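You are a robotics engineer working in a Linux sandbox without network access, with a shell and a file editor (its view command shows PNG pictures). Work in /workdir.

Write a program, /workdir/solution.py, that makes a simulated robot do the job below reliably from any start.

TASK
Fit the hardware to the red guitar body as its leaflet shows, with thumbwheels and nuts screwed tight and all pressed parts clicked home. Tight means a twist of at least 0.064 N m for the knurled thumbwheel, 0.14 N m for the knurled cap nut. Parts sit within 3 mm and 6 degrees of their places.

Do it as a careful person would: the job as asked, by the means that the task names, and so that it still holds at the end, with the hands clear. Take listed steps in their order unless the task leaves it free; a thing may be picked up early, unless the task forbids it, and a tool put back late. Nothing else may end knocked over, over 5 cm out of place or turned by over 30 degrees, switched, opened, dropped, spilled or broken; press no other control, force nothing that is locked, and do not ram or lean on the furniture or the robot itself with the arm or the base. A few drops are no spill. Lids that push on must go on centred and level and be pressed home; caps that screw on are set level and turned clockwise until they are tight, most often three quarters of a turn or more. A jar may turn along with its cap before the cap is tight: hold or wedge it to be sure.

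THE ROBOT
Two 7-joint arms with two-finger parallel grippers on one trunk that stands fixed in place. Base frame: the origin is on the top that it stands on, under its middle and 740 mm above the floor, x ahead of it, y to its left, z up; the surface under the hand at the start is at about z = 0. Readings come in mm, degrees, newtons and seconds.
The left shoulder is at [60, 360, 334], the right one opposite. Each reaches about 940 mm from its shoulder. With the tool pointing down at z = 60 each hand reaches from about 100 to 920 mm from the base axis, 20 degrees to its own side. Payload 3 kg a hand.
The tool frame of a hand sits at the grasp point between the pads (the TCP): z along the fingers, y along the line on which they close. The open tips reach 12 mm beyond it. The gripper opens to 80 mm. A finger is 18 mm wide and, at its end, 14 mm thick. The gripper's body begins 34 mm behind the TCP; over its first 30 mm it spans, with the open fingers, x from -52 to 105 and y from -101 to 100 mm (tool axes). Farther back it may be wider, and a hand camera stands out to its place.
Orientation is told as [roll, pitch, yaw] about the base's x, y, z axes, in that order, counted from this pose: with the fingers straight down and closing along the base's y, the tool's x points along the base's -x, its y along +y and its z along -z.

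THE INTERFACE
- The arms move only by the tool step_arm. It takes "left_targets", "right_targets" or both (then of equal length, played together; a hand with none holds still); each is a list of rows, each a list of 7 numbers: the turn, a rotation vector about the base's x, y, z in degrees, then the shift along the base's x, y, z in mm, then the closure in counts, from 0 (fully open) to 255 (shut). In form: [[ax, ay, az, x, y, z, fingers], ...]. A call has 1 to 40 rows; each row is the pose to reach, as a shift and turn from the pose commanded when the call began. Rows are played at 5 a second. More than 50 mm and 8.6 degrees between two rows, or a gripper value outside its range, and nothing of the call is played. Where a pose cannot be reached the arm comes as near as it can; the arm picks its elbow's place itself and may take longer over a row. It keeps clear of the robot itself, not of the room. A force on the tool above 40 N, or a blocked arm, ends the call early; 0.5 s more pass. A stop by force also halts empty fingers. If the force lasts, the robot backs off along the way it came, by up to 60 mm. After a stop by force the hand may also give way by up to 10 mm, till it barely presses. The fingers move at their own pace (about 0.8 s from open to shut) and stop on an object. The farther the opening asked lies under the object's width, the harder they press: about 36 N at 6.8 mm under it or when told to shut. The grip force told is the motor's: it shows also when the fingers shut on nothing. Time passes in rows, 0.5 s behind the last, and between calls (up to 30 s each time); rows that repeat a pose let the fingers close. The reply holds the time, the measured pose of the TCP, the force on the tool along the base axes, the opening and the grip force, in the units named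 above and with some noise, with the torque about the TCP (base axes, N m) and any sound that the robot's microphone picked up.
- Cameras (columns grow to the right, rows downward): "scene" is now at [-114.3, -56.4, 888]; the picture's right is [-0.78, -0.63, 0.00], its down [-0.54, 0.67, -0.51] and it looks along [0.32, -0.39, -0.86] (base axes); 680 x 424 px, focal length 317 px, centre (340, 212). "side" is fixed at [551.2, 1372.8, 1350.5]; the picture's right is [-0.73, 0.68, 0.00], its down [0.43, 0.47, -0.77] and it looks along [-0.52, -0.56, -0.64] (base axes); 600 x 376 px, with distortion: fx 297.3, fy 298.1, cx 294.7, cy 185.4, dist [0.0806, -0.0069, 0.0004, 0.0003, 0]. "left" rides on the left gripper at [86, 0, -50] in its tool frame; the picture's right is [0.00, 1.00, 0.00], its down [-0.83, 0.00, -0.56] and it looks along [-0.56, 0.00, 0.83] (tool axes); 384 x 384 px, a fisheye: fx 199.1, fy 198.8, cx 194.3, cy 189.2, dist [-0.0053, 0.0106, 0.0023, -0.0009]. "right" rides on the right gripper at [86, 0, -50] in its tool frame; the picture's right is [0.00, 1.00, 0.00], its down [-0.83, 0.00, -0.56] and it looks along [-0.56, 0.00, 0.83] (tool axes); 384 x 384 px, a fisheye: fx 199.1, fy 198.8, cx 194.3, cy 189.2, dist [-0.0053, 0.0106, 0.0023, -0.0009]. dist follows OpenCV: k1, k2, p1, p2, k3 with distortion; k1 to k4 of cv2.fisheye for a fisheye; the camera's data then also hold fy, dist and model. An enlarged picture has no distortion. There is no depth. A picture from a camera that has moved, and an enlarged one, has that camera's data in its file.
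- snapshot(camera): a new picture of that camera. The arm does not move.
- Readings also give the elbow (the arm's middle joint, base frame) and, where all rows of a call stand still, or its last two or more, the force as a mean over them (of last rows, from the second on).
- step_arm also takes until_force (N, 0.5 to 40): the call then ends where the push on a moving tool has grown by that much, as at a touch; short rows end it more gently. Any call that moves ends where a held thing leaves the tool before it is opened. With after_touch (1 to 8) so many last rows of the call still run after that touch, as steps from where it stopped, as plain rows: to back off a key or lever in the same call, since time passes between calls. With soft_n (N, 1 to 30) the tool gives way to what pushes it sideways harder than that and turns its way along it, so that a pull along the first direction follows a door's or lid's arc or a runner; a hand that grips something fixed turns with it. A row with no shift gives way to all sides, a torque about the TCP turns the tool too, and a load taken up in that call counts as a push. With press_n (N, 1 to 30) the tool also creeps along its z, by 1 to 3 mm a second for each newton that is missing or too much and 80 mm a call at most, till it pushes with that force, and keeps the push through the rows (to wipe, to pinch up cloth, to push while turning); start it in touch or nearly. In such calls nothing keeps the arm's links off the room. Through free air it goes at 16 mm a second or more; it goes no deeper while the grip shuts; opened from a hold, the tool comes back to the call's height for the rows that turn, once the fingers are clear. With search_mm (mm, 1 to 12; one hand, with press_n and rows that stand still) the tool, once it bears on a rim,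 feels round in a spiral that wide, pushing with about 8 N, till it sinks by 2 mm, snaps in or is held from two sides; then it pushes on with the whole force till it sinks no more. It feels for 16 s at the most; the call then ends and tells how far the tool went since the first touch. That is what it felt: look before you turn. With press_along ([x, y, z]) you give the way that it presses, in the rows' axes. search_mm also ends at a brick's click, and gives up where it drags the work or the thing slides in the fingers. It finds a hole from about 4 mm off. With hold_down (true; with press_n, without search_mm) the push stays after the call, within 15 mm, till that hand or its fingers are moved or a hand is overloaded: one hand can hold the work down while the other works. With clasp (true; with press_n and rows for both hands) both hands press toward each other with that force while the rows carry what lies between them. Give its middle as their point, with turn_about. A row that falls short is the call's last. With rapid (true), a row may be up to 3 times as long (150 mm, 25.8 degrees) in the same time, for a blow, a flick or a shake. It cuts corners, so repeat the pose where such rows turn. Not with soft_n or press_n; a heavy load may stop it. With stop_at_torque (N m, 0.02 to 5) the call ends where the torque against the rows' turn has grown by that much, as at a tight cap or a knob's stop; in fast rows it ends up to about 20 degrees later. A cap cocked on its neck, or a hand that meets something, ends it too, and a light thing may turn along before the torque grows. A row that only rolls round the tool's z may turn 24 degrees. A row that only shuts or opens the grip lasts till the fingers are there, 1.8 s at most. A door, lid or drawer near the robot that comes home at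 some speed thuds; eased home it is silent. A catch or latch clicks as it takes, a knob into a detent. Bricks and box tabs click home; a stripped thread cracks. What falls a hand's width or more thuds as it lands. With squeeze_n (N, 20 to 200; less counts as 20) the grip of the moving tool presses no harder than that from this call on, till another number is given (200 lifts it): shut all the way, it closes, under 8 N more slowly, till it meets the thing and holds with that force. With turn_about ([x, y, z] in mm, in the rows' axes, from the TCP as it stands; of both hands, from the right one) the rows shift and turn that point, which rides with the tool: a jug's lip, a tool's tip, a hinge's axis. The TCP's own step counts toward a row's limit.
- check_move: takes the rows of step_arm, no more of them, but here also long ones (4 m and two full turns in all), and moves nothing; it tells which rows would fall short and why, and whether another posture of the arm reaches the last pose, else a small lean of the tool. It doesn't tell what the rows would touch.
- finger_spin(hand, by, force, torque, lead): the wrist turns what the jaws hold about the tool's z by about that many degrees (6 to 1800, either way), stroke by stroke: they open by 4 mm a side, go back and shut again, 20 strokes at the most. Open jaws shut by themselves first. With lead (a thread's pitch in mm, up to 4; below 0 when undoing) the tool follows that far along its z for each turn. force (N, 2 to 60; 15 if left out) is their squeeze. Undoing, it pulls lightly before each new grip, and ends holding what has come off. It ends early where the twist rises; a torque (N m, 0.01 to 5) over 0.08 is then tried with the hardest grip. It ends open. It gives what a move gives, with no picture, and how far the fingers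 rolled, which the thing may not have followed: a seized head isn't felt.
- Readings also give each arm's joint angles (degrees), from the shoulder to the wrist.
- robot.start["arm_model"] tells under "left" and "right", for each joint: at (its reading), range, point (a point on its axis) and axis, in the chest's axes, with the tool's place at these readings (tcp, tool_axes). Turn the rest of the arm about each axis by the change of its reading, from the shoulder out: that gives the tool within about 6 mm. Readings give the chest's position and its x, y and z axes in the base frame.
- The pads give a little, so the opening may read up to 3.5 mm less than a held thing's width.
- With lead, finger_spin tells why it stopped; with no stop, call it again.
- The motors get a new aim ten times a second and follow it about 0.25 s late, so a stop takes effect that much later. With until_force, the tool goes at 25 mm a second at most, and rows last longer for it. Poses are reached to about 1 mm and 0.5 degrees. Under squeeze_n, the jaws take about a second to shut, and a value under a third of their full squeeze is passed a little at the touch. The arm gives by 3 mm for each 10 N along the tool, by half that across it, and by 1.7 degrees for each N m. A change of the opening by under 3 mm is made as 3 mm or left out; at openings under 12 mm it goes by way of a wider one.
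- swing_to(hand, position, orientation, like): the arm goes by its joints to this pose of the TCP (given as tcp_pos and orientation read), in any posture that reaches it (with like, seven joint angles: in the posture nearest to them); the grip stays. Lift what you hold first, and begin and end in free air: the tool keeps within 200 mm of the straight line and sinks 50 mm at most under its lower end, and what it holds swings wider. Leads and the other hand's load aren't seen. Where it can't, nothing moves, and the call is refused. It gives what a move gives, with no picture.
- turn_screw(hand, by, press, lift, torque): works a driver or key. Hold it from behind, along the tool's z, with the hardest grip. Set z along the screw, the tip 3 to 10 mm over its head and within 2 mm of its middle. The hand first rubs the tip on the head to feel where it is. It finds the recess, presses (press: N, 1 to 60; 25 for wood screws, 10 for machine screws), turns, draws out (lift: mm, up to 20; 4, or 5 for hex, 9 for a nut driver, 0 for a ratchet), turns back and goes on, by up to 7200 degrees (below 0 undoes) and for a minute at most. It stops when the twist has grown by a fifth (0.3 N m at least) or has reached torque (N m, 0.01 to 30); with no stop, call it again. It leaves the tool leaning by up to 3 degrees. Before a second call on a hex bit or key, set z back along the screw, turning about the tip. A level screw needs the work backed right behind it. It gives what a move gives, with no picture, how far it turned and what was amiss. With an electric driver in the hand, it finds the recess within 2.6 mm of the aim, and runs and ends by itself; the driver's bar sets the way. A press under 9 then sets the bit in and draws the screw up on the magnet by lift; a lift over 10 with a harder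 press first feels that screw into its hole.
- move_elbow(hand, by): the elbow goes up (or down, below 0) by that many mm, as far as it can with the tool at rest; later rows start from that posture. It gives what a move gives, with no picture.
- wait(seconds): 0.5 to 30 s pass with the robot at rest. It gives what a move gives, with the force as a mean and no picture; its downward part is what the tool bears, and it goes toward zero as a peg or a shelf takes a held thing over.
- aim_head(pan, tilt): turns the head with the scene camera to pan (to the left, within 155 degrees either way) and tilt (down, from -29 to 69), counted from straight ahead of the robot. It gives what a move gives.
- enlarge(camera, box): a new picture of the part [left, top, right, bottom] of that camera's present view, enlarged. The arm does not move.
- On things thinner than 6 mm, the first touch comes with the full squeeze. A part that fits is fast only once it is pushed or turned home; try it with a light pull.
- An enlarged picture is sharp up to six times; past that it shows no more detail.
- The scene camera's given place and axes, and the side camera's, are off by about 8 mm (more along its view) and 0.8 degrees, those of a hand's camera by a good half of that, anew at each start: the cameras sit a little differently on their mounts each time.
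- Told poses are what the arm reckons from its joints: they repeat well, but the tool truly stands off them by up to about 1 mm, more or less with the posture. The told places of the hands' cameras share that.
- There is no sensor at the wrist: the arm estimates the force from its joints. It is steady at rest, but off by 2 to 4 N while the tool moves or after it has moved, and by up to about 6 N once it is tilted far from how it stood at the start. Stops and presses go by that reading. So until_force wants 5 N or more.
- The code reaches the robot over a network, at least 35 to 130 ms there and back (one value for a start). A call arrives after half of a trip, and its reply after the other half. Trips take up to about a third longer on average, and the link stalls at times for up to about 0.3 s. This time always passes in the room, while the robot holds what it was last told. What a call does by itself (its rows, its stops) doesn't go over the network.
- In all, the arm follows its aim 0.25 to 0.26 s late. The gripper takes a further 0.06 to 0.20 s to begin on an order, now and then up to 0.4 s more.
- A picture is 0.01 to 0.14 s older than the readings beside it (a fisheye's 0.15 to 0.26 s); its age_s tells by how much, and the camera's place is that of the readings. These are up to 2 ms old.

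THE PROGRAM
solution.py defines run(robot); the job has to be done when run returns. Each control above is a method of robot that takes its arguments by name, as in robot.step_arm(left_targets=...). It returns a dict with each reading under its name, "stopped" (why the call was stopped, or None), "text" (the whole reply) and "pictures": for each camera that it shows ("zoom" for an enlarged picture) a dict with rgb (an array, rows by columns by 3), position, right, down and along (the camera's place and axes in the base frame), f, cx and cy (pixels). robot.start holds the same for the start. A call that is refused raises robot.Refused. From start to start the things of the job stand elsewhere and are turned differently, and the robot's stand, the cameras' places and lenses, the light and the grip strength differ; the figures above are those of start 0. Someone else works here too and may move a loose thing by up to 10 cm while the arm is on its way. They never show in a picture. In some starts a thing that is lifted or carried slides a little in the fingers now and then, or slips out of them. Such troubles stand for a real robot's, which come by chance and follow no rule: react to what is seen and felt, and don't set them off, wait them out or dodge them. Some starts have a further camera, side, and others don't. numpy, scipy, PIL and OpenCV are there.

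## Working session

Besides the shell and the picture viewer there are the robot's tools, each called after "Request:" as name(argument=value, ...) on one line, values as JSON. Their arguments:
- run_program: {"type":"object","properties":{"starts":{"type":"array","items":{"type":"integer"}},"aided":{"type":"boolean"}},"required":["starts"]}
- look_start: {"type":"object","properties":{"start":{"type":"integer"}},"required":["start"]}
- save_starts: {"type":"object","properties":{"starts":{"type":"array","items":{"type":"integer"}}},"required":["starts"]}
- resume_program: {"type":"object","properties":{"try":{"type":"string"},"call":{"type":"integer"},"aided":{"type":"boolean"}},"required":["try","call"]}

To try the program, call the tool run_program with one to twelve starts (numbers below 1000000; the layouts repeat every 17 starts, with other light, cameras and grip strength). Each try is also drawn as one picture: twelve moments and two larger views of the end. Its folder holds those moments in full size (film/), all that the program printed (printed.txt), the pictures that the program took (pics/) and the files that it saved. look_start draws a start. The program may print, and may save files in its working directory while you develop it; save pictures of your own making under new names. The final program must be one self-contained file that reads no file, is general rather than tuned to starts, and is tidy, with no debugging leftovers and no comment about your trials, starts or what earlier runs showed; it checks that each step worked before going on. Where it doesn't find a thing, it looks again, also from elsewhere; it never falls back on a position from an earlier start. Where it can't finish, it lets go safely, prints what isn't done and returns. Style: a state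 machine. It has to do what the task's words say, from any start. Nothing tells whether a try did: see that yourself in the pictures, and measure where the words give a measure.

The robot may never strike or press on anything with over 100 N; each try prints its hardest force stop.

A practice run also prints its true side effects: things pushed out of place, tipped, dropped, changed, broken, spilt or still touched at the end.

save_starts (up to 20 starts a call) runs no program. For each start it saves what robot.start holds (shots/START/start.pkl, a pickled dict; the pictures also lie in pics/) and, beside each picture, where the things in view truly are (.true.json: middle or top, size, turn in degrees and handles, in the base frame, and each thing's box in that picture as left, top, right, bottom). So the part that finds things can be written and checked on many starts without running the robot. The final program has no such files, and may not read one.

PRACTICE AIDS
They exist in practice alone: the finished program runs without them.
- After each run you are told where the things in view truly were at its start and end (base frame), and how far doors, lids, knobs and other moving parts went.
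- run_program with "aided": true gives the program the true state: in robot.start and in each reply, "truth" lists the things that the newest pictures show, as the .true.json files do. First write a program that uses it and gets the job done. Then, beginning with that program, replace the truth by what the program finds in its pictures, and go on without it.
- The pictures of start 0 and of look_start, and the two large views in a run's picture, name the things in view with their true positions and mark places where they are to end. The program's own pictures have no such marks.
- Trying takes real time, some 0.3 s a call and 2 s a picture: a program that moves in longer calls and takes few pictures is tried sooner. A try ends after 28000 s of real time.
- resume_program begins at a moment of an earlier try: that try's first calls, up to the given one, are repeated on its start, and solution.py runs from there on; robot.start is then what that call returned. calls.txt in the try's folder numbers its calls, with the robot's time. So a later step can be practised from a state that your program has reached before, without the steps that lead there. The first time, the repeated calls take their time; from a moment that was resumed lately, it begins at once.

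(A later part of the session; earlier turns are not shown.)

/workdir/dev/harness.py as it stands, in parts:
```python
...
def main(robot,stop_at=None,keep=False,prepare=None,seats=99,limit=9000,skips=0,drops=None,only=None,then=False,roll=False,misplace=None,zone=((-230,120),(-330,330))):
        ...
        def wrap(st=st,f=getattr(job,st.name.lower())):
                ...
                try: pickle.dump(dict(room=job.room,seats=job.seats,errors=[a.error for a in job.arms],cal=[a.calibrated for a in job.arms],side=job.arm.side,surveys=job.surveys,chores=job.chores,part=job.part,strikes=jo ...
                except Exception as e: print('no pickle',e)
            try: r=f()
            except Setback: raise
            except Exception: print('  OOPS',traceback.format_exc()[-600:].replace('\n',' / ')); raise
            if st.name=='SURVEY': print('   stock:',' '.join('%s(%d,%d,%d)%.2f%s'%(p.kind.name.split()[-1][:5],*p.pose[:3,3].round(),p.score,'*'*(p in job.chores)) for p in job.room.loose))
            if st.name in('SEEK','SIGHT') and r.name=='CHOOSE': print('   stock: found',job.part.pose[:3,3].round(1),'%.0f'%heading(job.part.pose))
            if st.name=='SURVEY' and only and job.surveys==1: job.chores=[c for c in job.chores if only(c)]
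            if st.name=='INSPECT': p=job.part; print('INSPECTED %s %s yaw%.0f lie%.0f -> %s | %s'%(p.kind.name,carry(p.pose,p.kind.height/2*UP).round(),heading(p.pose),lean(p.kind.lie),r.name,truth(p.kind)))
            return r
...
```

Request:
run_program(starts=[718,735,716,723,714,715,721,722,724,726], aided=true)

```text
start 718: the program ran to its end; ended at 923 s after 737 calls; force stops 0; side effects: none; picture: runs/043_start718/film.png
truly, at the start (base frame, mm): gold pickup middle [45.0, -220.0, 10.0], turned -35.0 degrees; black pickup middle [147.0, -233.0, 10.0], turned -7.0 degrees; preamp battery middle [312.0, 6.0, 9.0], turned 164.0 degrees; guitar bridge middle [367.0, -692.0, 8.0], turned 179.0 degrees; gold tailpiece middle [216.0, -760.0, 7.0], turned -99.0 degrees; cream pickup ring middle [343.0, -102.0, 18.0], turned -75.0 degrees; cream pickup ring middle [366.0, -183.0, 18.0], turned -75.0 degrees; white pickguard middle [446.0, -115.0, 16.0], turned -75.0 degrees; four-pot control panel middle [192.0, -823.0, 15.0], turned 180.0 degrees; black control knob middle [454.0, -406.0, 9.0], turned 51.0 degrees; black control knob middle [363.0, -829.0, 9.0], turned -87.0 degrees; black control knob middle [323.0, -707.0, 9.0], turned -7.0 degrees; toggle switch middle [108.0, -518.0, 19.0], turned 127.0 degrees; gold output jack middle [224.0, -663.0, 13.0], turned -100.0 degrees; knurled thumbwheel middle [65.0, -589.0, 4.0], turned -127.0 degrees; knurled cap nut middle [231.0, -61.0, 8.0], turned 0.0 degrees
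truly, at the end (base frame, mm): gold pickup middle [45.0, -220.0, 10.0], turned -35.0 degrees; black pickup middle [331.0, -358.0, 48.0], turned -90.0 degrees; preamp battery middle [312.0, 6.0, 9.0], turned 164.0 degrees; guitar bridge middle [367.0, -692.0, 8.0], turned 179.0 degrees; gold tailpiece middle [216.0, -760.0, 7.0], turned -99.0 degrees; cream pickup ring middle [343.0, -102.0, 18.0], turned -75.0 degrees; cream pickup ring middle [330.0, -359.0, 54.0], turned 90.0 degrees; white pickguard middle [251.0, -367.0, 57.0], turned -90.0 degrees; four-pot control panel middle [192.0, -823.0, 15.0], turned 180.0 degrees; black control knob middle [454.0, -406.0, 9.0], turned 51.0 degrees; black control knob middle [492.0, -721.0, 9.0], turned -35.0 degrees; black control knob middle [323.0, -707.0, 9.0], turned -7.0 degrees; orange switch cap middle [423.0, -754.0, 31.0], turned -97.0 degrees; gold output jack middle [224.0, -663.0, 13.0], turned -100.0 degrees; knurled cap nut middle [231.0, -61.0, 8.0], turned 0.0 degrees; knurled thumbwheel middle [173.0, -612.0, 4.0], turned -107.0 degrees
done 20/20, setbacks 8, 923 s, real 1018, cpu 49

start 735: the program ran to its end; ended at 901 s after 720 calls; force stops 0; side effects: none; picture: runs/043_start735/film.png
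truly, at the start (base frame, mm): gold pickup middle [45.0, -220.0, 10.0], turned -35.0 degrees; black pickup middle [147.0, -233.0, 10.0], turned -7.0 degrees; preamp battery middle [312.0, 6.0, 9.0], turned 164.0 degrees; guitar bridge middle [367.0, -692.0, 8.0], turned 179.0 degrees; gold tailpiece middle [216.0, -760.0, 7.0], turned -99.0 degrees; cream pickup ring middle [343.0, -102.0, 18.0], turned -75.0 degrees; cream pickup ring middle [366.0, -183.0, 18.0], turned -75.0 degrees; white pickguard middle [446.0, -115.0, 16.0], turned -75.0 degrees; four-pot control panel middle [192.0, -823.0, 15.0], turned 180.0 degrees; black control knob middle [454.0, -406.0, 9.0], turned 51.0 degrees; black control knob middle [363.0, -829.0, 9.0], turned -87.0 degrees; black control knob middle [492.0, -721.0, 9.0], turned -35.0 degrees; black control knob middle [323.0, -707.0, 9.0], turned -7.0 degrees; toggle switch middle [108.0, -518.0, 19.0], turned 127.0 degrees; orange switch cap middle [423.0, -754.0, 31.0], turned -97.0 degrees; gold output jack middle [224.0, -663.0, 13.0], turned -100.0 degrees
truly, at the end (base frame, mm): gold pickup middle [45.0, -220.0, 10.0], turned -35.0 degrees; black pickup middle [329.0, -359.0, 48.0], turned 90.0 degrees; preamp battery middle [312.0, 6.0, 9.0], turned 164.0 degrees; guitar bridge middle [367.0, -692.0, 8.0], turned 179.0 degrees; gold tailpiece middle [216.0, -760.0, 7.0], turned -99.0 degrees; cream pickup ring middle [343.0, -102.0, 18.0], turned -75.0 degrees; cream pickup ring middle [330.0, -359.0, 54.0], turned 89.0 degrees; white pickguard middle [251.0, -367.0, 57.0], turned -90.0 degrees; four-pot control panel middle [192.0, -823.0, 15.0], turned 180.0 degrees; black control knob middle [454.0, -406.0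, 9.0], turned 51.0 degrees; black control knob middle [363.0, -829.0, 9.0], turned -87.0 degrees; black control knob middle [492.0, -721.0, 9.0], turned -35.0 degrees; black control knob middle [323.0, -707.0, 9.0], turned -7.0 degrees; toggle switch middle [108.0, -518.0, 19.0], turned 127.0 degrees; orange switch cap middle [423.0, -754.0, 31.0], turned -97.0 degrees; gold output jack middle [224.0, -663.0, 13.0], turned -100.0 degrees
done 20/20, setbacks 6, 901 s, real 995, cpu 41

start 716: the program ran to its end; ended at 1163 s after 921 calls; force stops 4, the hardest at 40 N; side effects: none; picture: runs/043_start716/film.png
truly, at the start (base frame, mm): gold pickup middle [203.0, 67.0, 10.0], turned 9.0 degrees; black pickup middle [144.0, -94.0, 10.0], turned 173.0 degrees; preamp battery middle [132.0, 50.0, 9.0], turned -137.0 degrees; guitar bridge middle [116.0, -474.0, 8.0], turned 150.0 degrees; gold tailpiece middle [304.0, -390.0, 7.0], turned 97.0 degrees; cream pickup ring middle [386.0, 212.0, 18.0], turned -88.0 degrees; cream pickup ring middle [389.0, 128.0, 18.0], turned -88.0 degrees; white pickguard middle [484.0, 176.0, 16.0], turned -88.0 degrees; four-pot control panel middle [321.0, -540.0, 15.0], turned -178.0 degrees; black control knob middle [222.0, -303.0, 9.0], turned 152.0 degrees; black control knob middle [565.0, -516.0, 9.0], turned -4.0 degrees; black control knob middle [505.0, -306.0, 9.0], turned 44.0 degrees; black control knob middle [556.0, -463.0, 9.0], turned 38.0 degrees; toggle switch middle [115.0, -248.0, 19.0], turned -108.0 degrees; orange switch cap middle [492.0, -489.0, 31.0], turned -77.0 degrees; gold output jack middle [256.0, -444.0, 13.0], turned -15.0 degrees
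truly, at the end (base frame, mm): gold pickup middle [381.0, -58.0, 48.0], turned -90.0 degrees; black pickup middle [144.0, -94.0, 10.0], turned 173.0 degrees; preamp battery middle [132.0, 50.0, 9.0], turned -137.0 degrees; guitar bridge middle [116.0, -474.0, 8.0], turned 150.0 degrees; gold tailpiece middle [304.0, -390.0, 7.0], turned 97.0 degrees; cream pickup ring middle [386.0, 212.0, 18.0], turned -88.0 degrees; cream pickup ring middle [380.0, -59.0, 54.0], turned -90.0 degrees; white pickguard middle [301.0, -67.0, 57.0], turned -90.0 degrees; four-pot control panel middle [321.0, -540.0, 15.0], turned -178.0 degrees; black control knob middle [222.0, -303.0, 9.0], turned 152.0 degrees; black control knob middle [565.0, -516.0, 9.0], turned -4.0 degrees; black control knob middle [505.0, -306.0, 9.0], turned 44.0 degrees; black control knob middle [556.0, -463.0, 9.0], turned 38.0 degrees; toggle switch middle [115.0, -248.0, 19.0], turned -108.0 degrees; orange switch cap middle [492.0, -489.0, 31.0], turned -77.0 degrees; knurled thumbwheel middle [399.0, -417.0, 4.0], turned 13.0 degrees
done 20/20, setbacks 8, 1163 s, real 1295, cpu 68

start 723: the program ran to its end; ended at 796 s after 609 calls; force stops 1, the hardest at 40 N; side effects: none; picture: runs/043_start723/film.png
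truly, at the start (base frame, mm): gold pickup middle [188.0, 61.0, 10.0], turned -107.0 degrees; black pickup middle [98.0, -106.0, 10.0], turned -132.0 degrees; preamp battery middle [611.0, -16.0, 9.0], turned -142.0 degrees; guitar bridge middle [279.0, -632.0, 8.0], turned -95.0 degrees; gold tailpiece middle [285.0, -690.0, 7.0], turned -90.0 degrees; cream pickup ring middle [385.0, -8.0, 18.0], turned -90.0 degrees; cream pickup ring middle [385.0, -92.0, 18.0], turned -90.0 degrees; white pickguard middle [481.0, -48.0, 16.0], turned -90.0 degrees; four-pot control panel middle [283.0, -762.0, 15.0], turned 22.0 degrees; black control knob middle [147.0, -542.0, 9.0], turned 2.0 degrees; black control knob middle [581.0, -643.0, 9.0], turned 132.0 degrees; black control knob middle [541.0, -637.0, 9.0], turned -91.0 degrees; black control knob middle [511.0, -587.0, 9.0], turned 18.0 degrees; toggle switch middle [197.0, -584.0, 19.0], turned -97.0 degrees; orange switch cap middle [420.0, -751.0, 31.0], turned -83.0 degrees; gold output jack middle [507.0, -751.0, 13.0], turned 160.0 degrees
truly, at the end (base frame, mm): gold pickup middle [380.0, -308.0, 48.0], turned 90.0 degrees; black pickup middle [98.0, -106.0, 10.0], turned -132.0 degrees; preamp battery middle [611.0, -16.0, 9.0], turned -142.0 degrees; guitar bridge middle [279.0, -632.0, 8.0], turned -95.0 degrees; gold tailpiece middle [285.0, -690.0, 7.0], turned -90.0 degrees; cream pickup ring middle [385.0, -8.0, 18.0], turned -90.0 degrees; cream pickup ring middle [380.0, -309.0, 54.0], turned -90.0 degrees; white pickguard middle [301.0, -317.0, 57.0], turned -90.0 degrees; four-pot control panel middle [283.0, -762.0, 15.0], turned 22.0 degrees; black control knob middle [581.0, -643.0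, 9.0], turned 132.0 degrees; black control knob middle [541.0, -637.0, 9.0], turned -91.0 degrees; black control knob middle [511.0, -587.0, 9.0], turned 18.0 degrees; orange switch cap middle [420.0, -751.0, 31.0], turned -83.0 degrees; gold output jack middle [507.0, -751.0, 13.0], turned 160.0 degrees; knurled thumbwheel middle [231.0, -310.0, 4.0], turned 169.0 degrees; knurled cap nut middle [507.0, -183.0, 8.0], turned -154.0 degrees
done 20/20, setbacks 6, 796 s, real 875, cpu 39

start 714: the program ran to its end; ended at 247 s after 181 calls; force stops 0; side effects: none; picture: runs/043_start714/film.png
truly, at the start (base frame, mm): gold pickup middle [143.0, -46.0, 10.0], turned 72.0 degrees; black pickup middle [213.0, -177.0, 10.0], turned 136.0 degrees; preamp battery middle [189.0, -374.0, 9.0], turned 98.0 degrees; guitar bridge middle [194.0, -528.0, 8.0], turned 47.0 degrees; gold tailpiece middle [151.0, -675.0, 7.0], turned 139.0 degrees; cream pickup ring middle [408.0, -82.0, 18.0], turned -81.0 degrees; cream pickup ring middle [421.0, -164.0, 18.0], turned -81.0 degrees; white pickguard middle [509.0, -106.0, 16.0], turned -81.0 degrees; four-pot control panel middle [287.0, -892.0, 15.0], turned 169.0 degrees; black control knob middle [226.0, -633.0, 9.0], turned -38.0 degrees; black control knob middle [291.0, -691.0, 9.0], turned 130.0 degrees; toggle switch middle [410.0, -766.0, 19.0], turned -3.0 degrees; gold output jack middle [233.0, -723.0, 13.0], turned 173.0 degrees; knurled thumbwheel middle [295.0, -751.0, 4.0], turned 135.0 degrees; knurled cap nut middle [422.0, -278.0, 8.0], turned -79.0 degrees; knurled cap nut middle [620.0, -131.0, 8.0], turned -64.0 degrees
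truly, at the end (base frame, mm): gold pickup middle [143.0, -46.0, 10.0], turned 72.0 degrees; black pickup middle [213.0, -177.0, 10.0], turned 136.0 degrees; preamp battery middle [189.0, -374.0, 9.0], turned 98.0 degrees; guitar bridge middle [194.0, -528.0, 8.0], turned 47.0 degrees; gold tailpiece middle [360.0, -205.0, 7.0], turned 25.0 degrees; cream pickup ring middle [406.0, -79.0, 18.0], turned -82.0 degrees; cream pickup ring middle [445.0, -118.0, 22.0], turned -32.0 degrees; white pickguard middle [509.0, -105.0, 16.0], turned -81.0 degrees; four-pot control panel middle [287.0, -892.0, 15.0], turned 169.0 degrees; toggle switch middle [410.0, -766.0, 19.0], turned -3.0 degrees; knurled cap nut middle [422.0, -278.0, 8.0], turned -79.0 degrees; knurled cap nut middle [620.0, -131.0, 8.0], turned -64.0 degrees; ribbed parts board middle [460.0, -116.0, 7.0], turned -80.0 degrees; guitar body leaflet middle [643.0, -475.0, 183.0], turned -90.0 degrees; long gold pole piece middle [343.0, 34.0, 17.0], turned -90.0 degrees; short silver pole piece middle [263.0, 34.0, 16.0], turned -90.0 degrees
done 0/20, setbacks 1, 247 s, real 325, cpu 31

start 715: the program ran to its end; ended at 569 s after 394 calls; force stops 0; side effects: none; picture: runs/043_start715/film.png
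truly, at the start (base frame, mm): gold pickup middle [273.0, -34.0, 10.0], turned 69.0 degrees; black pickup middle [673.0, -174.0, 10.0], turned -65.0 degrees; preamp battery middle [281.0, -281.0, 9.0], turned 80.0 degrees; guitar bridge middle [184.0, -698.0, 8.0], turned 25.0 degrees; gold tailpiece middle [159.0, -587.0, 7.0], turned -161.0 degrees; cream pickup ring middle [396.0, -162.0, 18.0], turned -90.0 degrees; cream pickup ring middle [396.0, -246.0, 18.0], turned -90.0 degrees; white pickguard middle [492.0, -202.0, 16.0], turned -90.0 degrees; four-pot control panel middle [205.0, -794.0, 15.0], turned -179.0 degrees; black control knob middle [588.0, -792.0, 9.0], turned 40.0 degrees; black control knob middle [586.0, -746.0, 9.0], turned -173.0 degrees; black control knob middle [295.0, -696.0, 9.0], turned 13.0 degrees; black control knob middle [457.0, -881.0, 9.0], turned -78.0 degrees; toggle switch middle [384.0, -730.0, 26.0], turned 162.0 degrees; orange switch cap middle [473.0, -816.0, 31.0], turned -97.0 degrees; gold output jack middle [662.0, -736.0, 13.0], turned -30.0 degrees
truly, at the end (base frame, mm): gold pickup middle [273.0, -34.0, 10.0], turned 69.0 degrees; black pickup middle [673.0, -174.0, 10.0], turned -65.0 degrees; preamp battery middle [281.0, -281.0, 9.0], turned 80.0 degrees; guitar bridge middle [130.0, -777.0, 8.0], turned -30.0 degrees; gold tailpiece middle [159.0, -587.0, 7.0], turned -161.0 degrees; cream pickup ring middle [396.0, -162.0, 18.0], turned -90.0 degrees; cream pickup ring middle [396.0, -246.0, 18.0], turned -90.0 degrees; white pickguard middle [492.0, -202.0, 16.0], turned -90.0 degrees; four-pot control panel middle [181.0, -170.0, 15.0], turned -1.0 degrees; black control knob middle [295.0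, -696.0, 9.0], turned 13.0 degrees; knurled cap nut middle [383.0, -39.0, 8.0], turned 90.0 degrees; knurled thumbwheel middle [254.0, -741.0, 4.0], turned -179.0 degrees; knurled cap nut middle [372.0, -85.0, 8.0], turned 151.0 degrees; switch holder middle [479.0, -766.0, 11.0], turned -97.0 degrees; bass tuner middle [280.0, 673.0, 25.0], turned -90.0 degrees; bass tuner middle [280.0, 609.0, 25.0], turned -90.0 degrees
done 0/20, setbacks 3, 569 s, real 671, cpu 96

start 721: the program ran to its end; ended at 1088 s after 771 calls; force stops 0; side effects: gb tail was dropped, not set down; gb panel was dropped, not set down; picture: runs/043_start721/film.png
truly, at the start (base frame, mm): gold pickup middle [192.0, 50.0, 10.0], turned -114.0 degrees; black pickup middle [166.0, -208.0, 10.0], turned -50.0 degrees; preamp battery middle [306.0, -136.0, 9.0], turned 23.0 degrees; guitar bridge middle [197.0, -422.0, 8.0], turned -22.0 degrees; gold tailpiece middle [126.0, -620.0, 7.0], turned -163.0 degrees; cream pickup ring middle [446.0, 28.0, 18.0], turned -110.0 degrees; cream pickup ring middle [417.0, -51.0, 18.0], turned -110.0 degrees; white pickguard middle [522.0, -42.0, 16.0], turned -110.0 degrees; four-pot control panel middle [314.0, -748.0, 15.0], turned 3.0 degrees; black control knob middle [327.0, -582.0, 9.0], turned -94.0 degrees; black control knob middle [574.0, -690.0, 9.0], turned -67.0 degrees; black control knob middle [613.0, -736.0, 9.0], turned -123.0 degrees; toggle switch middle [678.0, -762.0, 19.0], turned 127.0 degrees; gold output jack middle [366.0, -644.0, 13.0], turned -80.0 degrees; knurled thumbwheel middle [184.0, -777.0, 4.0], turned -46.0 degrees; knurled cap nut middle [635.0, 2.0, 8.0], turned 4.0 degrees
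truly, at the end (base frame, mm): gold pickup middle [192.0, 50.0, 10.0], turned -114.0 degrees; black pickup middle [166.0, -208.0, 10.0], turned -50.0 degrees; preamp battery middle [306.0, -136.0, 9.0], turned 23.0 degrees; guitar bridge middle [197.0, -422.0, 8.0], turned -22.0 degrees; gold tailpiece middle [226.0, -675.0, 10.0], turned -2.0 degrees; cream pickup ring middle [446.0, 28.0, 18.0], turned -110.0 degrees; cream pickup ring middle [417.0, -51.0, 18.0], turned -110.0 degrees; white pickguard middle [522.0, -42.0, 16.0], turned -110.0 degrees; four-pot control panel middle [171.0, -66.0, 15.0], turned 171.0 degrees; black control knob middle [327.0, -582.0, 9.0], turned -94.0 degrees; black control knob middle [462.0, -575.0, 9.0], turned 75.0 degrees; black control knob middle [574.0, -690.0, 9.0], turned -67.0 degrees; black control knob middle [613.0, -736.0, 9.0], turned -123.0 degrees; toggle switch middle [678.0, -762.0, 19.0], turned 127.0 degrees; orange switch cap middle [465.0, -738.0, 31.0], turned -87.0 degrees; gold output jack middle [366.0, -644.0, 13.0], turned -80.0 degrees
done 0/20, setbacks 6, 1088 s, real 1198, cpu 129

start 722: the program ran to its end; ended at 1059 s after 723 calls; force stops 0; side effects: none; picture: runs/043_start722/film.png
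truly, at the start (base frame, mm): gold pickup middle [233.0, 151.0, 10.0], turned 17.0 degrees; black pickup middle [143.0, 86.0, 10.0], turned -49.0 degrees; preamp battery middle [183.0, -48.0, 9.0], turned 81.0 degrees; guitar bridge middle [360.0, -530.0, 8.0], turned -175.0 degrees; gold tailpiece middle [194.0, -227.0, 7.0], turned -123.0 degrees; cream pickup ring middle [401.0, 97.0, 18.0], turned -121.0 degrees; cream pickup ring middle [357.0, 25.0, 18.0], turned -121.0 degrees; white pickguard middle [462.0, 13.0, 16.0], turned -121.0 degrees; four-pot control panel middle [203.0, -631.0, 15.0], turned 52.0 degrees; black control knob middle [504.0, -477.0, 9.0], turned -42.0 degrees; black control knob middle [242.0, -471.0, 9.0], turned -40.0 degrees; black control knob middle [674.0, -535.0, 9.0], turned -49.0 degrees; toggle switch middle [524.0, -266.0, 19.0], turned 132.0 degrees; orange switch cap middle [422.0, -608.0, 31.0], turned -90.0 degrees; gold output jack middle [661.0, -666.0, 13.0], turned -95.0 degrees; knurled thumbwheel middle [621.0, -612.0, 4.0], turned 53.0 degrees
truly, at the end (base frame, mm): gold pickup middle [233.0, 151.0, 10.0], turned 17.0 degrees; black pickup middle [143.0, 86.0, 10.0], turned -49.0 degrees; preamp battery middle [183.0, -48.0, 9.0], turned 81.0 degrees; guitar bridge middle [360.0, -531.0, 8.0], turned -174.0 degrees; gold tailpiece middle [250.0, -17.0, 7.0], turned 0.0 degrees; cream pickup ring middle [401.0, 97.0, 18.0], turned -121.0 degrees; cream pickup ring middle [357.0, 25.0, 18.0], turned -121.0 degrees; white pickguard middle [462.0, 13.0, 16.0], turned -121.0 degrees; four-pot control panel middle [203.0, -631.0, 15.0], turned 52.0 degrees; black control knob middle [142.0, -458.0, 9.0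], turned -11.0 degrees; black control knob middle [504.0, -477.0, 9.0], turned -42.0 degrees; black control knob middle [242.0, -471.0, 9.0], turned -40.0 degrees; toggle switch middle [549.0, -597.0, 19.0], turned 161.0 degrees; orange switch cap middle [422.0, -608.0, 31.0], turned -90.0 degrees; gold output jack middle [310.0, -637.0, 13.0], turned 175.0 degrees; knurled cap nut middle [582.0, 43.0, 8.0], turned -86.0 degrees
done 0/20, setbacks 2, 1059 s, real 1256, cpu 215

start 724: the program ran to its end; ended at 253 s after 192 calls; force stops 0; side effects: none; picture: runs/043_start724/film.png
truly, at the start (base frame, mm): gold pickup middle [112.0, 189.0, 10.0], turned 87.0 degrees; black pickup middle [153.0, 22.0, 10.0], turned -112.0 degrees; preamp battery middle [425.0, -86.0, 9.0], turned -102.0 degrees; guitar bridge middle [189.0, -396.0, 8.0], turned 27.0 degrees; gold tailpiece middle [210.0, -244.0, 7.0], turned 51.0 degrees; cream pickup ring middle [380.0, 129.0, 18.0], turned -109.0 degrees; cream pickup ring middle [353.0, 49.0, 18.0], turned -109.0 degrees; white pickguard middle [458.0, 61.0, 16.0], turned -109.0 degrees; four-pot control panel middle [238.0, -659.0, 15.0], turned 1.0 degrees; black control knob middle [579.0, -536.0, 9.0], turned -90.0 degrees; black control knob middle [250.0, -474.0, 9.0], turned -105.0 degrees; black control knob middle [514.0, -461.0, 9.0], turned -99.0 degrees; black control knob middle [191.0, -607.0, 9.0], turned 40.0 degrees; toggle switch middle [525.0, -594.0, 19.0], turned 11.0 degrees; gold output jack middle [367.0, -589.0, 13.0], turned -81.0 degrees; knurled thumbwheel middle [122.0, -551.0, 4.0], turned 64.0 degrees
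truly, at the end (base frame, mm): gold pickup middle [112.0, 189.0, 10.0], turned 87.0 degrees; black pickup middle [153.0, 22.0, 10.0], turned -112.0 degrees; preamp battery middle [425.0, -86.0, 9.0], turned -102.0 degrees; guitar bridge middle [189.0, -396.0, 8.0], turned 27.0 degrees; gold tailpiece middle [210.0, -244.0, 7.0], turned 51.0 degrees; cream pickup ring middle [380.0, 129.0, 18.0], turned -109.0 degrees; cream pickup ring middle [353.0, 49.0, 18.0], turned -109.0 degrees; white pickguard middle [458.0, 61.0, 16.0], turned -109.0 degrees; four-pot control panel middle [657.0, 49.0, 15.0], turned -14.0 degrees; toggle switch middle [525.0, -594.0, 19.0], turned 11.0 degrees; knurled cap nut middle [268.0, -23.0, 8.0], turned -52.0 degrees; knurled thumbwheel middle [494.0, -705.0, 4.0], turned -28.0 degrees; knurled cap nut middle [578.0, 160.0, 8.0], turned 25.0 degrees; ribbed parts board middle [409.0, 75.0, 7.0], turned -109.0 degrees; guitar body leaflet middle [641.0, -285.0, 183.0], turned -90.0 degrees; long gold pole piece middle [343.0, 234.0, 17.0], turned -90.0 degrees
done 0/20, setbacks 1, 253 s, real 343, cpu 48

start 726: the program ran to its end; ended at 483 s after 333 calls; force stops 0; side effects: none; picture: runs/043_start726/film.png
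truly, at the start (base frame, mm): gold pickup middle [177.0, 110.0, 10.0], turned 75.0 degrees; black pickup middle [174.0, -62.0, 10.0], turned 64.0 degrees; guitar bridge middle [146.0, -237.0, 8.0], turned -53.0 degrees; gold tailpiece middle [566.0, -405.0, 7.0], turned -77.0 degrees; cream pickup ring middle [362.0, 333.0, 18.0], turned -105.0 degrees; cream pickup ring middle [340.0, 252.0, 18.0], turned -105.0 degrees; white pickguard middle [444.0, 269.0, 16.0], turned -105.0 degrees; four-pot control panel middle [337.0, -489.0, 15.0], turned 0.0 degrees; black control knob middle [517.0, 62.0, 9.0], turned -172.0 degrees; black control knob middle [328.0, -282.0, 9.0], turned 144.0 degrees; black control knob middle [582.0, -324.0, 9.0], turned -53.0 degrees; black control knob middle [547.0, -472.0, 9.0], turned 43.0 degrees; toggle switch middle [207.0, -337.0, 19.0], turned 114.0 degrees; orange switch cap middle [422.0, -422.0, 31.0], turned -93.0 degrees; gold output jack middle [493.0, -317.0, 13.0], turned -120.0 degrees; knurled thumbwheel middle [287.0, -405.0, 4.0], turned 16.0 degrees
truly, at the end (base frame, mm): gold pickup middle [177.0, 110.0, 10.0], turned 75.0 degrees; preamp battery middle [66.0, 230.0, 9.0], turned -46.0 degrees; guitar bridge middle [146.0, -237.0, 8.0], turned -53.0 degrees; gold tailpiece middle [243.0, 177.0, 7.0], turned -35.0 degrees; cream pickup ring middle [362.0, 333.0, 18.0], turned -105.0 degrees; cream pickup ring middle [340.0, 252.0, 18.0], turned -105.0 degrees; white pickguard middle [444.0, 269.0, 16.0], turned -105.0 degrees; four-pot control panel middle [590.0, 240.0, 15.0], turned -156.0 degrees; black control knob middle [517.0, 62.0, 9.0], turned -172.0 degrees; black control knob middle [582.0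, -324.0, 9.0], turned -53.0 degrees; black control knob middle [547.0, -472.0, 9.0], turned 43.0 degrees; orange switch cap middle [422.0, -422.0, 31.0], turned -93.0 degrees; gold output jack middle [493.0, -317.0, 13.0], turned -120.0 degrees; knurled thumbwheel middle [287.0, -405.0, 4.0], turned 16.0 degrees; knurled cap nut middle [505.0, 135.0, 8.0], turned -9.0 degrees; knurled cap nut middle [399.0, 113.0, 8.0], turned 40.0 degrees
done 0/20, setbacks 4, 482 s, real 588, cpu 78
```

```bash
cd /workdir; for n in 714 715 721 722 724 726; do echo "== $n"; grep -E "LOCATE .* at|INSPECTED|^DROP|\):|TEST|GIVEN|OOPS|MEM" runs/043_start$n/log.txt | sed -E 's/q\[.*//; s/cpu[0-9]*//; s/ +/ /g; s/control panel/panel/; s/INSPECTED/ =>/' | cut -c1-110 | tr '\n' ';' | cut -c1-3000; echo; done
```

```text
== 714
 MEM 100; MEM 130;TEST skipped bridge;TEST skipped panel;TEST tailpiece; MEM 384; [130 181s ] LOCATE tailpiece at [ 150. -674. 0.] right c65 relay tilt0 ;DROP tailpiece at [ 314. -235. 157.] guitar=False tilt83;SET_DOWN (tailpiece): it has slipped out of the fingers; => tailpiece [ 359. -206. 6.] yaw115 lie0 -> CHOOSE | [360, -205, 7] y25.0 t180;TEST skipped bridge;TEST skipped panel;TEST skipped tailpiece;TEST skipped bridge;TEST skipped panel;TEST skipped tailpiece;

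== 715
 MEM 100; MEM 131;TEST panel; MEM 386; [129 178s ] LOCATE panel at [ 204. -794. 0.] right c47 relay tilt0 ;DROP panel at [ 223. -172. 151.] guitar=False tilt69;SET_DOWN (panel): it has slipped out of the fingers; => panel [ 181. -170. 15.] yaw179 lie0 -> CHOOSE | [181, -170, 15] y-1.0 t0;TEST skipped tailpiece;TEST bridge; [182 259s ] LOCATE bridge at [ 184. -698. 0.] right c40 relay tilt2 ;DROP bridge at [ 185. -698. 77.] guitar=False tilt2;SET_DOWN (bridge): it has slipped out of the fingers; => bridge [ 184. -698. 7.] yaw115 lie0 -> CHOOSE | [185, -698, 8] y25.0 t0;TEST skipped panel;TEST skipped tailpiece;TEST bridge; [228 323s ] LOCATE bridge at [ 184. -698. 0.] right c124 relay tilt0 ;DROP bridge at [ 154. -825. 136.] guitar=False tilt64;SET_DOWN (bridge): it has slipped out of the fingers; => bridge [ 323. -858. 8.] yaw-84 lie90 -> CHOOSE | [324, -859, 8] y-94.0 t90; [283 409s ] LOCATE bridge at [ 323. -858. 0.] right c41 relay tilt0 ; => bridge [ 130. -778. 8.] yaw-60 lie90 -> CHOOSE | [130, -778, 8] y-106.0 t90; [333 478s ] LOCATE bridge at [ 130. -778. 0.] right c38 drag[14. 8. 0.] tilt0 ; => bridge [ 139. -771. 7.] yaw-60 lie0 -> CHOOSE | [139, -772, 8] y30.0 t0; [364 525s ] LOCATE bridge at [ 139. -771. 0.] right c43 relay tilt0 ;TEST skipped panel;TEST skipped tailpiece;

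== 721
 MEM 99; MEM 110; MEM 130;TEST panel; MEM 378; [127 177s ] LOCATE panel at [ 314. -749. 0.] right c34 relay tilt0 ;DROP panel at [301. 0. 151.] guitar=False tilt71;SET_DOWN (panel): it has slipped out of the fingers; => panel [295. -21. 15.] yaw81 lie0 -> CHOOSE | [295, -21, 15] y81.0 t0;TEST tailpiece; [179 267s ] LOCATE tailpiece at [ 126. -620. 0.] right c145 relay tilt0 ;DROP tailpiece at [ 262. -704. 148.] guitar=False tilt74;SET_DOWN (tailpiece): it has slipped out of the fingers; => tailpiece [ 206. -686. 6.] yaw98 lie0 -> CHOOSE | [206, -686, 7] y8.0 t180;TEST skipped bridge;TEST panel; [235 338s ] LOCATE panel at [295. -21. 0.] right c51 relay tilt0 ;DROP panel at [213. -59. 151.] guitar=False tilt69;SET_DOWN (panel): it has slipped out of the fingers; => panel [171. -67. 15.] yaw171 lie0 -> CHOOSE | [171, -67, 15] y171.0 t0;TEST tailpiece; [290 424s ] LOCATE tailpiece at [ 206. -686. 0.] right c59 relay tilt0 ;DROP tailpiece at [ 260. -677. 159.] guitar=False tilt84;SET_DOWN (tailpiece): it has slipped out of the fingers; => tailpiece [ 206. -686. 6.] yaw98 lie0 -> SEEK | [307, -520, 60] y115.0 t90; => tailpiece [ 307. -519. 60.] yaw21 lie90 -> CHOOSE | [307, -520, 60] y115.0 t90; [377 545s ] LOCATE tailpiece at [ 307. -519. 50.] right c86 relay tilt14 ; => tailpiece [ 250. -697. 10.] yaw-30 lie90 -> CHOOSE | [250, -697, 10] y60.0 t90; [422 605s ] LOCATE tailpiece at [ 250. -697. 0.] right c33 drag[10. 17. 0.] tilt0 ; => tailpiece [ 248. -700. 10.] yaw150 lie90 -> CHOOSE | [248, -700, 10] y60.0 t90; [459 654s ] LOCATE tailpiece at [ 248. -700. 0.] right c62 drag[-10. -17. 0.] tilt0 ; => tailpiece [ 249. -698. 10.] yaw-30 lie90 -> CHOOSE | [249, -698, 10] y63.0 t90; [495 704s ] LOCATE tailpiece at [ 249. -698. 0.] right c239 drag[10. 17. 0.] tilt0 ; => tailpiece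 [ 248. -700. 10.] yaw150 lie90 -> CHOOSE | [248, -700, 10] y60.0 t90; [531 752s ] LOCATE tailpiece at [ 248. -700. 0.] right c262 drag[-10. -17. 0.] tilt0 ; => tailpiece [ 244. -706. 6.] yaw-30 lie0 -> CHOOSE | [244, -706, 7] y-120.0 t0; [567 798s ] LOCATE tailpiece at [ 244. -706. 0.] right c51 relay tilt0 ;TEST skipped bridge;TEST panel; [600 841s ] LOCATE panel at [171. -67. 0.] right c130 relay tilt0 ;DROP panel at [171. -66. 89.] guitar=False tilt0;SET_DOWN (panel): it has slipped out of the fingers; => panel [170. -66. 15.] yaw171 lie0 -> CHOOSE | [171, -66, 15] y171.0 t0;TEST tailpiece; [649 922s ] LOCATE tailpiece at [ 249. -677. 0.] right c35 relay tilt0 ;DROP tailpiece at [ 302. -722. 159.] guitar=False tilt84;SET_DOWN (tailpiece): it has slipped out of the fingers; => tailpiece [ 273. -814. 10.] yaw144 lie90 -> CHOOSE | [273, -814, 10] y147.0 t90; [712 1007s ] LOCATE tailpiece at [ 273. -814. 0.] right c362 relay tilt31 ; => tailpiece [ 226. -675. 10.] yaw151 lie90 -> CHOOSE | [226, -675, 10] y-2.0 t90;

== 722
 MEM 99; MEM 110; MEM 130;TEST skipped tailpiece;TEST bridge; MEM 384; [130 174s ] LOCATE bridge at [ 359. -530. 0.] right c31 relay tilt0 ;DROP bridge at [ 360. -530. 74.] guitar=False tilt0;SET_DOWN (bridge): it has slipped out of the fingers; => bridge [ 279. -222. 57.] yaw0 lie0 -> SEEK | [360, -531, 8] y-174.0 t0; => bridge [ 298. -313. 60.] yaw90 lie96 -> CHOOSE | [360, -531, 8] y-174.0 t0; [191 264s ] LOCATE bridge at [ 298. -313. 50.] right c185 relay tilt32 ;PICK (bridge): the fingers shut to 0.0 mm; => bridge [ 282. -343. 47.] yaw-90 lie86 -> CHOOSE | [360, -531, 8] y-174.0 t0; [234 331s ] LOCATE tailpiece at [ 194. -227. 0.] left c254 relay tilt4 ; [294 419s ] LOCATE tailpiece at [250. -17. 0.] right c128 wield tilt48 ; MEM 506; => bridge [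 282. -343. 47.] yaw-90 lie86 -> SEEK | [360, -531, 8] y-174.0 t0; => bridge [ 503. -479. 25.] yaw0 lie0 -> SEEK | [360, -531, 8] y-174.0 t0; => bridge [323. 44. 28.] yaw0 lie0 -> SEEK | [360, -531, 8] y-174.0 t0; => bridge [392. 3. 28.] yaw0 lie0 -> SEEK | [360, -531, 8] y-174.0 t0; => bridge [426. 59. 28.] yaw0 lie0 -> SEEK | [360, -531, 8] y-174.0 t0; [652 975s ] LOCATE toggle switch at [ 524. -267. 0.] right c35 relay tilt10 ; [692 1024s ] LOCATE output jack at [ 660. -667. 0.] right c83 relay tilt19 ;

== 724
 MEM 99; MEM 110; MEM 130;TEST panel; MEM 385; [131 178s ] LOCATE panel at [ 238. -659. 0.] right c40 relay tilt0 ;DROP panel at [610. 59. 158.] guitar=False tilt84;SET_DOWN (panel): it has slipped out of the fingers; => panel [657. 49. 15.] yaw166 lie0 -> CHOOSE | [657, 49, 15] y-14.0 t0;TEST skipped tailpiece;TEST skipped bridge;TEST skipped panel;TEST skipped tailpiece;TEST skipped bridge;TEST skipped panel;TEST skipped tailpiece;

== 726
 MEM 100; MEM 111; MEM 131;TEST skipped bridge;TEST panel; MEM 382; [124 176s ] LOCATE panel at [ 337. -490. 0.] right c107 relay tilt0 ;DROP panel at [551. 223. 154.] guitar=False tilt79;SET_DOWN (panel): it has slipped out of the fingers; => panel [591. 239. 15.] yaw-156 lie0 -> CHOOSE | [590, 240, 15] y-156.0 t0;TEST tailpiece; [197 292s ] LOCATE tailpiece at [ 566. -406. 0.] right c8 relay tilt0 ;DROP tailpiece at [186. 229. 142.] guitar=False tilt69;SET_DOWN (tailpiece): it has slipped out of the fingers; => tailpiece [251. 186. 6.] yaw-125 lie0 -> CHOOSE | [250, 186, 7] y-35.0 t0;TEST skipped bridge;TEST skipped panel;TEST tailpiece; [248 358s ] LOCATE tailpiece at [251. 186. 0.] right c36 relay tilt0 ;DROP tailpiece at [248. 182. 74.] guitar=True tilt0;SET_DOWN (tailpiece): it has slipped out of the fingers; => tailpiece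 [248. 182. 6.] yaw-124 lie0 -> CHOOSE | [247, 182, 7] y-34.0 t0;TEST skipped bridge;TEST skipped panel;TEST tailpiece; [293 422s ] LOCATE tailpiece at [248. 182. 0.] right c36 relay tilt0 ;DROP tailpiece at [244. 177. 73.] guitar=False tilt0;SET_DOWN (tailpiece): it has slipped out of the fingers; => tailpiece [244. 177. 6.] yaw-125 lie0 -> CHOOSE | [243, 177, 7] y-35.0 t0;
```

```bash
cd /workdir; for n in 718 735 716 723; do echo "== $n"; grep -E "LOCATE .* at|INSPECTED|MISPL|\):|beside|home yet|fitted|OOPS|PRESS|VERIFY|RELEASE" runs/043_start$n/log.txt | sed -E 's/q\[.*//; s/cpu[0-9]*//; s/ +/ /g; s/INSPECTED/ =>/' | cut -c1-110 | tr '\n' ';' | cut -c1-3300; echo; done
```

```text
== 718
 [137 175s ] LOCATE gold pickup at [ 147. -233. 0.] left c192 relay tilt6 ;PICK (gold pickup): it has slipped out of the fingers; => gold pickup [ 152. -229. 11.] yaw-100 lie4 -> CHOOSE | [45, -220, 10] y-35.0 t0; [214 282s ] LOCATE gold pickup at [ 152. -229. 0.] right c-35 relay tilt48 ;SET_DOWN (gold pickup): something lies where it was to go; => gold pickup [ 120. -687. 10.] yaw30 lie0 -> CHOOSE | [45, -220, 10] y-35.0 t0; [270 361s ] LOCATE gold pickup at [ 120. -687. 0.] right c64 square tilt0 ; [308 408s ] RELEASE h-1.2 snapped=False;Step 4: the gold pickup is fitted (-1.9 mm, 0.94).; [322 424s ] LOCATE pickguard at [ 448. -116. 14.] right c29 square tilt0 ; [365 469s ] RELEASE h3.0 snapped=False; [368 472s ] PRESS ;Step 5: the pickguard is fitted (+0.4 mm, 1.11).; [399 510s ] LOCATE pickup ring at [ 366. -183. 14.] right c30 square tilt0 ;MISPLACE [3. 1.5 0. 0. 0. 0. ]; [434 548s ] RELEASE h7.7 snapped=False; [436 550s ] PRESS ;The pickup ring is not home yet (+1.3 mm, 0.35).; [460 580s ] PRESS ;The pickup ring is not home yet (+0.1 mm, 0.51).; [484 609s ] PRESS ;The pickup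 ring is not home yet (+0.9 mm, 0.49).; => pickup ring [ 330. -359. 54.] yaw0 lie0 -> PRESS | [343, -102, 18] y-75.0 t0 [325, -361, 62] y89.0 t8; [528 663s ] PRESS ;Step 5: the pickup ring is fitted (+0.2 mm, 1.30).; [555 701s ] VERIFY ; OOPS Traceback (most recent call last): / File "/workdir/dev/harness.py", line 108, in wrap / try: r=f() / ~^;VERIFY (pickup ring): ; OOPS Traceback (most recent call last): / File "/workdir/dev/harness.py", line 108, in wrap / try: r=f() / ~^;INSPECT (pickup ring): 'NoneType' object has no attribute 'kind'; OOPS Traceback (most recent call last): / File "/workdir/dev/harness.py", line 108, in wrap / try: r=f() / ~^;INSPECT (pickup ring): 'NoneType' object has no attribute 'kind'; OOPS Traceback (most recent call last): / File "/workdir/dev/harness.py", line 108, in wrap / try: r=f() / ~^;INSPECT (pickup ring): 'NoneType' object has no attribute 'kind'; OOPS Traceback (most recent call last): / File "/workdir/dev/harness.py", line 108, in wrap / try: r=f() / ~^;INSPECT (pickup ring): 'NoneType' object has no attribute 'kind'; OOPS Traceback (most recent call last): / File "/workdir/dev/harness.py", line 108, in wrap / try: r=f() / ~^;INSPECT (pickup ring): 'NoneType' object has no attribute 'kind';

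== 735
 [135 168s ] LOCATE gold pickup at [ 147. -232. 0.] left c194 relay tilt6 ; [197 256s ] LOCATE gold pickup at [200. -47. 0.] right c81 square tilt0 ; [240 306s ] RELEASE h-1.2 snapped=False;Step 4: the gold pickup is fitted (-1.9 mm, 0.89).; [254 321s ] LOCATE pickguard at [ 447. -115. 14.] right c29 square tilt0 ;MISPLACE [ 0.87 2.42 0. 0. 0. -3.5 ]; [293 363s ] RELEASE h5.8 snapped=False; [295 365s ] PRESS ;The pickguard lies beside its place.; => pickguard [ 252. -367. 56.] yaw90 lie0 -> PRESS | [248, -366, 59] y-94.0 t3; [332 409s ] PRESS ;Step 5: the pickguard is fitted (+0.2 mm, 1.08).; [368 472s ] LOCATE pickup ring at [ 365. -183. 14.] right c30 square tilt0 ;MISPLACE [0. 0. 0. 0. 0. 5.]; [411 516s ] RELEASE h7.8 snapped=False; [413 518s ] PRESS ;The pickup ring is not home yet (+3.8 mm, 0.29).; [436 546s ] PRESS ;The pickup ring is not home yet (+6.2 mm, 0.72).; [459 572s ] PRESS ;The pickup ring is not home yet (+2.0 mm, 0.35).; => pickup ring [ 330. -359. 54.] yaw180 lie0 -> PRESS | [343, -102, 18] y-75.0 t0 [329, -358, 62] y95.0 t0; [509 632s ] PRESS ;Step 5: the pickup ring is fitted (+0.3 mm, 1.27).; [536 681s ] VERIFY ; OOPS Traceback (most recent call last): / File "/workdir/dev/harness.py", line 108, in wrap / try: r=f() / ~^;VERIFY (pickup ring): ; OOPS Traceback (most recent call last): / File "/workdir/dev/harness.py", line 108, in wrap / try: r=f() / ~^;INSPECT (pickup ring): 'NoneType' object has no attribute 'kind'; OOPS Traceback (most recent call last): / File "/workdir/dev/harness.py", line 108, in wrap / try: r=f() / ~^;INSPECT (pickup ring): 'NoneType' object has no attribute 'kind'; OOPS Traceback (most recent call last): / File "/workdir/dev/harness.py", line 108, in wrap / try: r=f() / ~^;INSPECT (pickup ring): 'NoneType' object has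 no attribute 'kind'; OOPS Traceback (most recent call last): / File "/workdir/dev/harness.py", line 108, in wrap / try: r=f() / ~^;INSPECT (pickup ring): 'NoneType' object has no attribute 'kind'; OOPS Traceback (most recent call last): / File "/workdir/dev/harness.py", line 108, in wrap / try: r=f() / ~^;INSPECT (pickup ring): 'NoneType' object has no attribute 'kind';

== 716
 [125 159s ] LOCATE gold pickup at [205. 67. 0.] right c63 square tilt0 ; [160 197s ] RELEASE h-1.3 snapped=False;Step 4: the gold pickup is fitted (-1.1 mm, 1.01).; [171 207s ] LOCATE pickguard at [485. 174. 14.] right c37 square tilt0 ;MISPLACE [1. 3.5 0. 0. 0. 0. ]; [208 246s ] RELEASE h5.6 snapped=False; [210 248s ] PRESS ;The pickguard is not home yet (+0.2 mm, 0.36).; [232 276s ] PRESS ;The pickguard is not home yet (-2.4 mm, 0.45).; [254 302s ] PRESS ;The pickguard is not home yet (+2.8 mm, 0.45).; [281 335s ] LOCATE pickguard at [294. -67. 55.] right c41 relay tilt0 ; [311 372s ] LOCATE pickguard at [294. -67. 55.] right c97 square tilt0 ;LOCATE (pickguard): it is not where it was; => pickguard [491. 134. 10.] yaw0 lie0 -> SEEK | [293, -66, 57] y-90.0 t12; => pickguard [302. -68. 56.] yaw91 lie0 -> PRESS | [293, -66, 57] y-90.0 t12; [356 431s ] PRESS ;The pickguard lies beside its place.; => pickguard [302. -68. 56.] yaw91 lie0 -> PRESS | [294, -65, 57] y-90.0 t12; [393 483s ] PRESS ;The pickguard lies beside its place.; => pickguard [297. -66. 57.] yaw89 lie12 -> CHOOSE | [296, -66, 57] y-92.0 t13; [432 539s ] LOCATE pickguard at [297. -66. 50.] right c-145 relay tilt18 ;SET_DOWN (pickguard): something lies where it was to go; => pickguard [ 590. -468. 2.] yaw89 lie0 -> CHOOSE | [589, -467, 2] y-92.0 t0; [500 630s ] LOCATE pickguard at [ 590. -468. 0.] right c47 square tilt0 ; [536 673s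 ] RELEASE h0.2 snapped=True;Step 5: the pickguard is fitted (+0.4 mm, 1.13).; [549 686s ] LOCATE pickup ring at [390. 128. 14.] right c36 square tilt0 ;MISPLACE [-2. -3. 0. 0. 0. 0.]; [584 721s ] RELEASE h8.3 snapped=False; [586 723s ] PRESS ;The pickup ring is not home yet (-0.5 mm, 0.50).; [604 746s ] PRESS ;The pickup ring is not home yet (+6.7 mm, 0.49).; [626 772s ] PRESS ;The pickup ring is not home yet (+7.0 mm, 0.54).; => pickup ring [380. -59. 54.] yaw0 lie0 -> PRESS | [386, 212, 18] y-88.0 t0 [377, -62, 62] y-93.0 t8; [671 824s ] PRESS ;Step 5: the pickup ring is fitted (+0.3 mm, 1.21).; [689 850s ] VERIFY ; OOPS Traceback (most recent call last): / File "/workdir/dev/harness.py", line 108, in wrap / try: r=f() / ~^;VERIFY (pickup ring): ; OOPS Traceback (most recent call last): / File "/workdir/dev/harness.py", line 108, in wrap / try: r=f() / ~^;INSPECT (pickup ring): 'NoneType' object has no attribute 'kind'; OOPS Traceback (most recent call last): / File "/workdir/dev/harness.py", line 108, in wrap / try: r=f() / ~^;INSPECT (pickup ring): 'NoneType' object has no attribute 'kind'; OOPS Traceback (most recent call last): / File "/workdir/dev/harness.py", line 108, in wrap / try: r=f() / ~^;INSPECT (pickup ring): 'NoneType' object has no attribute 'kind'; OOPS Traceback (most recent call last): / File "/workdir/dev/harness.py", line 108, in wrap / try: r=f() / ~^;INSPECT (pickup ring): 'NoneType' object has no attribute 'kind'; OOPS Traceback (most recent call last): / File "/workdir/dev/harness.py", line 108, in wrap / try: r=f() / ~^;INSPECT (pickup ring): 'NoneType' object has no attribute 'kind';

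== 723
 [123 169s ] LOCATE gold pickup at [188. 62. 0.] right c70 square tilt0 ; [159 209s ] RELEASE h-0.8 snapped=False;Step 4: the gold pickup is fitted (-1.2 mm, 1.01).; [170 220s ] LOCATE pickguard at [482. -48. 14.] right c30 square tilt0 ;MISPLACE [-1. 2.76 0. 0. 0. 4. ]; [206 260s ] RELEASE h4.7 snapped=False; [208 262s ] PRESS ;The pickguard lies beside its place.; => pickguard [ 302. -318. 56.] yaw91 lie0 -> PRESS | [298, -318, 59] y-86.0 t3; [248 311s ] PRESS ;The pickguard is not home yet (+0.9 mm, 1.06).; [276 367s ] PRESS ;Step 5: the pickguard is fitted (+1.1 mm, 1.13).; [297 394s ] LOCATE pickup ring at [386. -91. 14.] right c33 square tilt0 ;MISPLACE [ 4. 0. 0. 0. 0. -3.]; [329 429s ] RELEASE h7.7 snapped=False; [331 431s ] PRESS ;The pickup ring is not home yet (-0.9 mm, 0.49).; [354 460s ] PRESS ;The pickup ring is not home yet (-0.0 mm, 0.42).; [377 489s ] PRESS ;The pickup ring is not home yet (+0.1 mm, 0.45).; => pickup ring [ 380. -309. 54.] yaw0 lie0 -> PRESS | [385, -8, 18] y-90.0 t0 [386, -310, 62] y-92.0 t9; [421 543s ] PRESS ;Step 5: the pickup ring is fitted (+0.3 mm, 1.18).; [441 570s ] VERIFY ; OOPS Traceback (most recent call last): / File "/workdir/dev/harness.py", line 108, in wrap / try: r=f() / ~^;VERIFY (pickup ring): ; OOPS Traceback (most recent call last): / File "/workdir/dev/harness.py", line 108, in wrap / try: r=f() / ~^;INSPECT (pickup ring): 'NoneType' object has no attribute 'kind'; OOPS Traceback (most recent call last): / File "/workdir/dev/harness.py", line 108, in wrap / try: r=f() / ~^;INSPECT (pickup ring): 'NoneType' object has no attribute 'kind'; OOPS Traceback (most recent call last): / File "/workdir/dev/harness.py", line 108, in wrap / try: r=f() / ~^;INSPECT (pickup ring): 'NoneType' object has no attribute 'kind';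 OOPS Traceback (most recent call last): / File "/workdir/dev/harness.py", line 108, in wrap / try: r=f() / ~^;INSPECT (pickup ring): 'NoneType' object has no attribute 'kind'; OOPS Traceback (most recent call last): / File "/workdir/dev/harness.py", line 108, in wrap / try: r=f() / ~^;INSPECT (pickup ring): 'NoneType' object has no attribute 'kind';All the hardware is fitted.;
```

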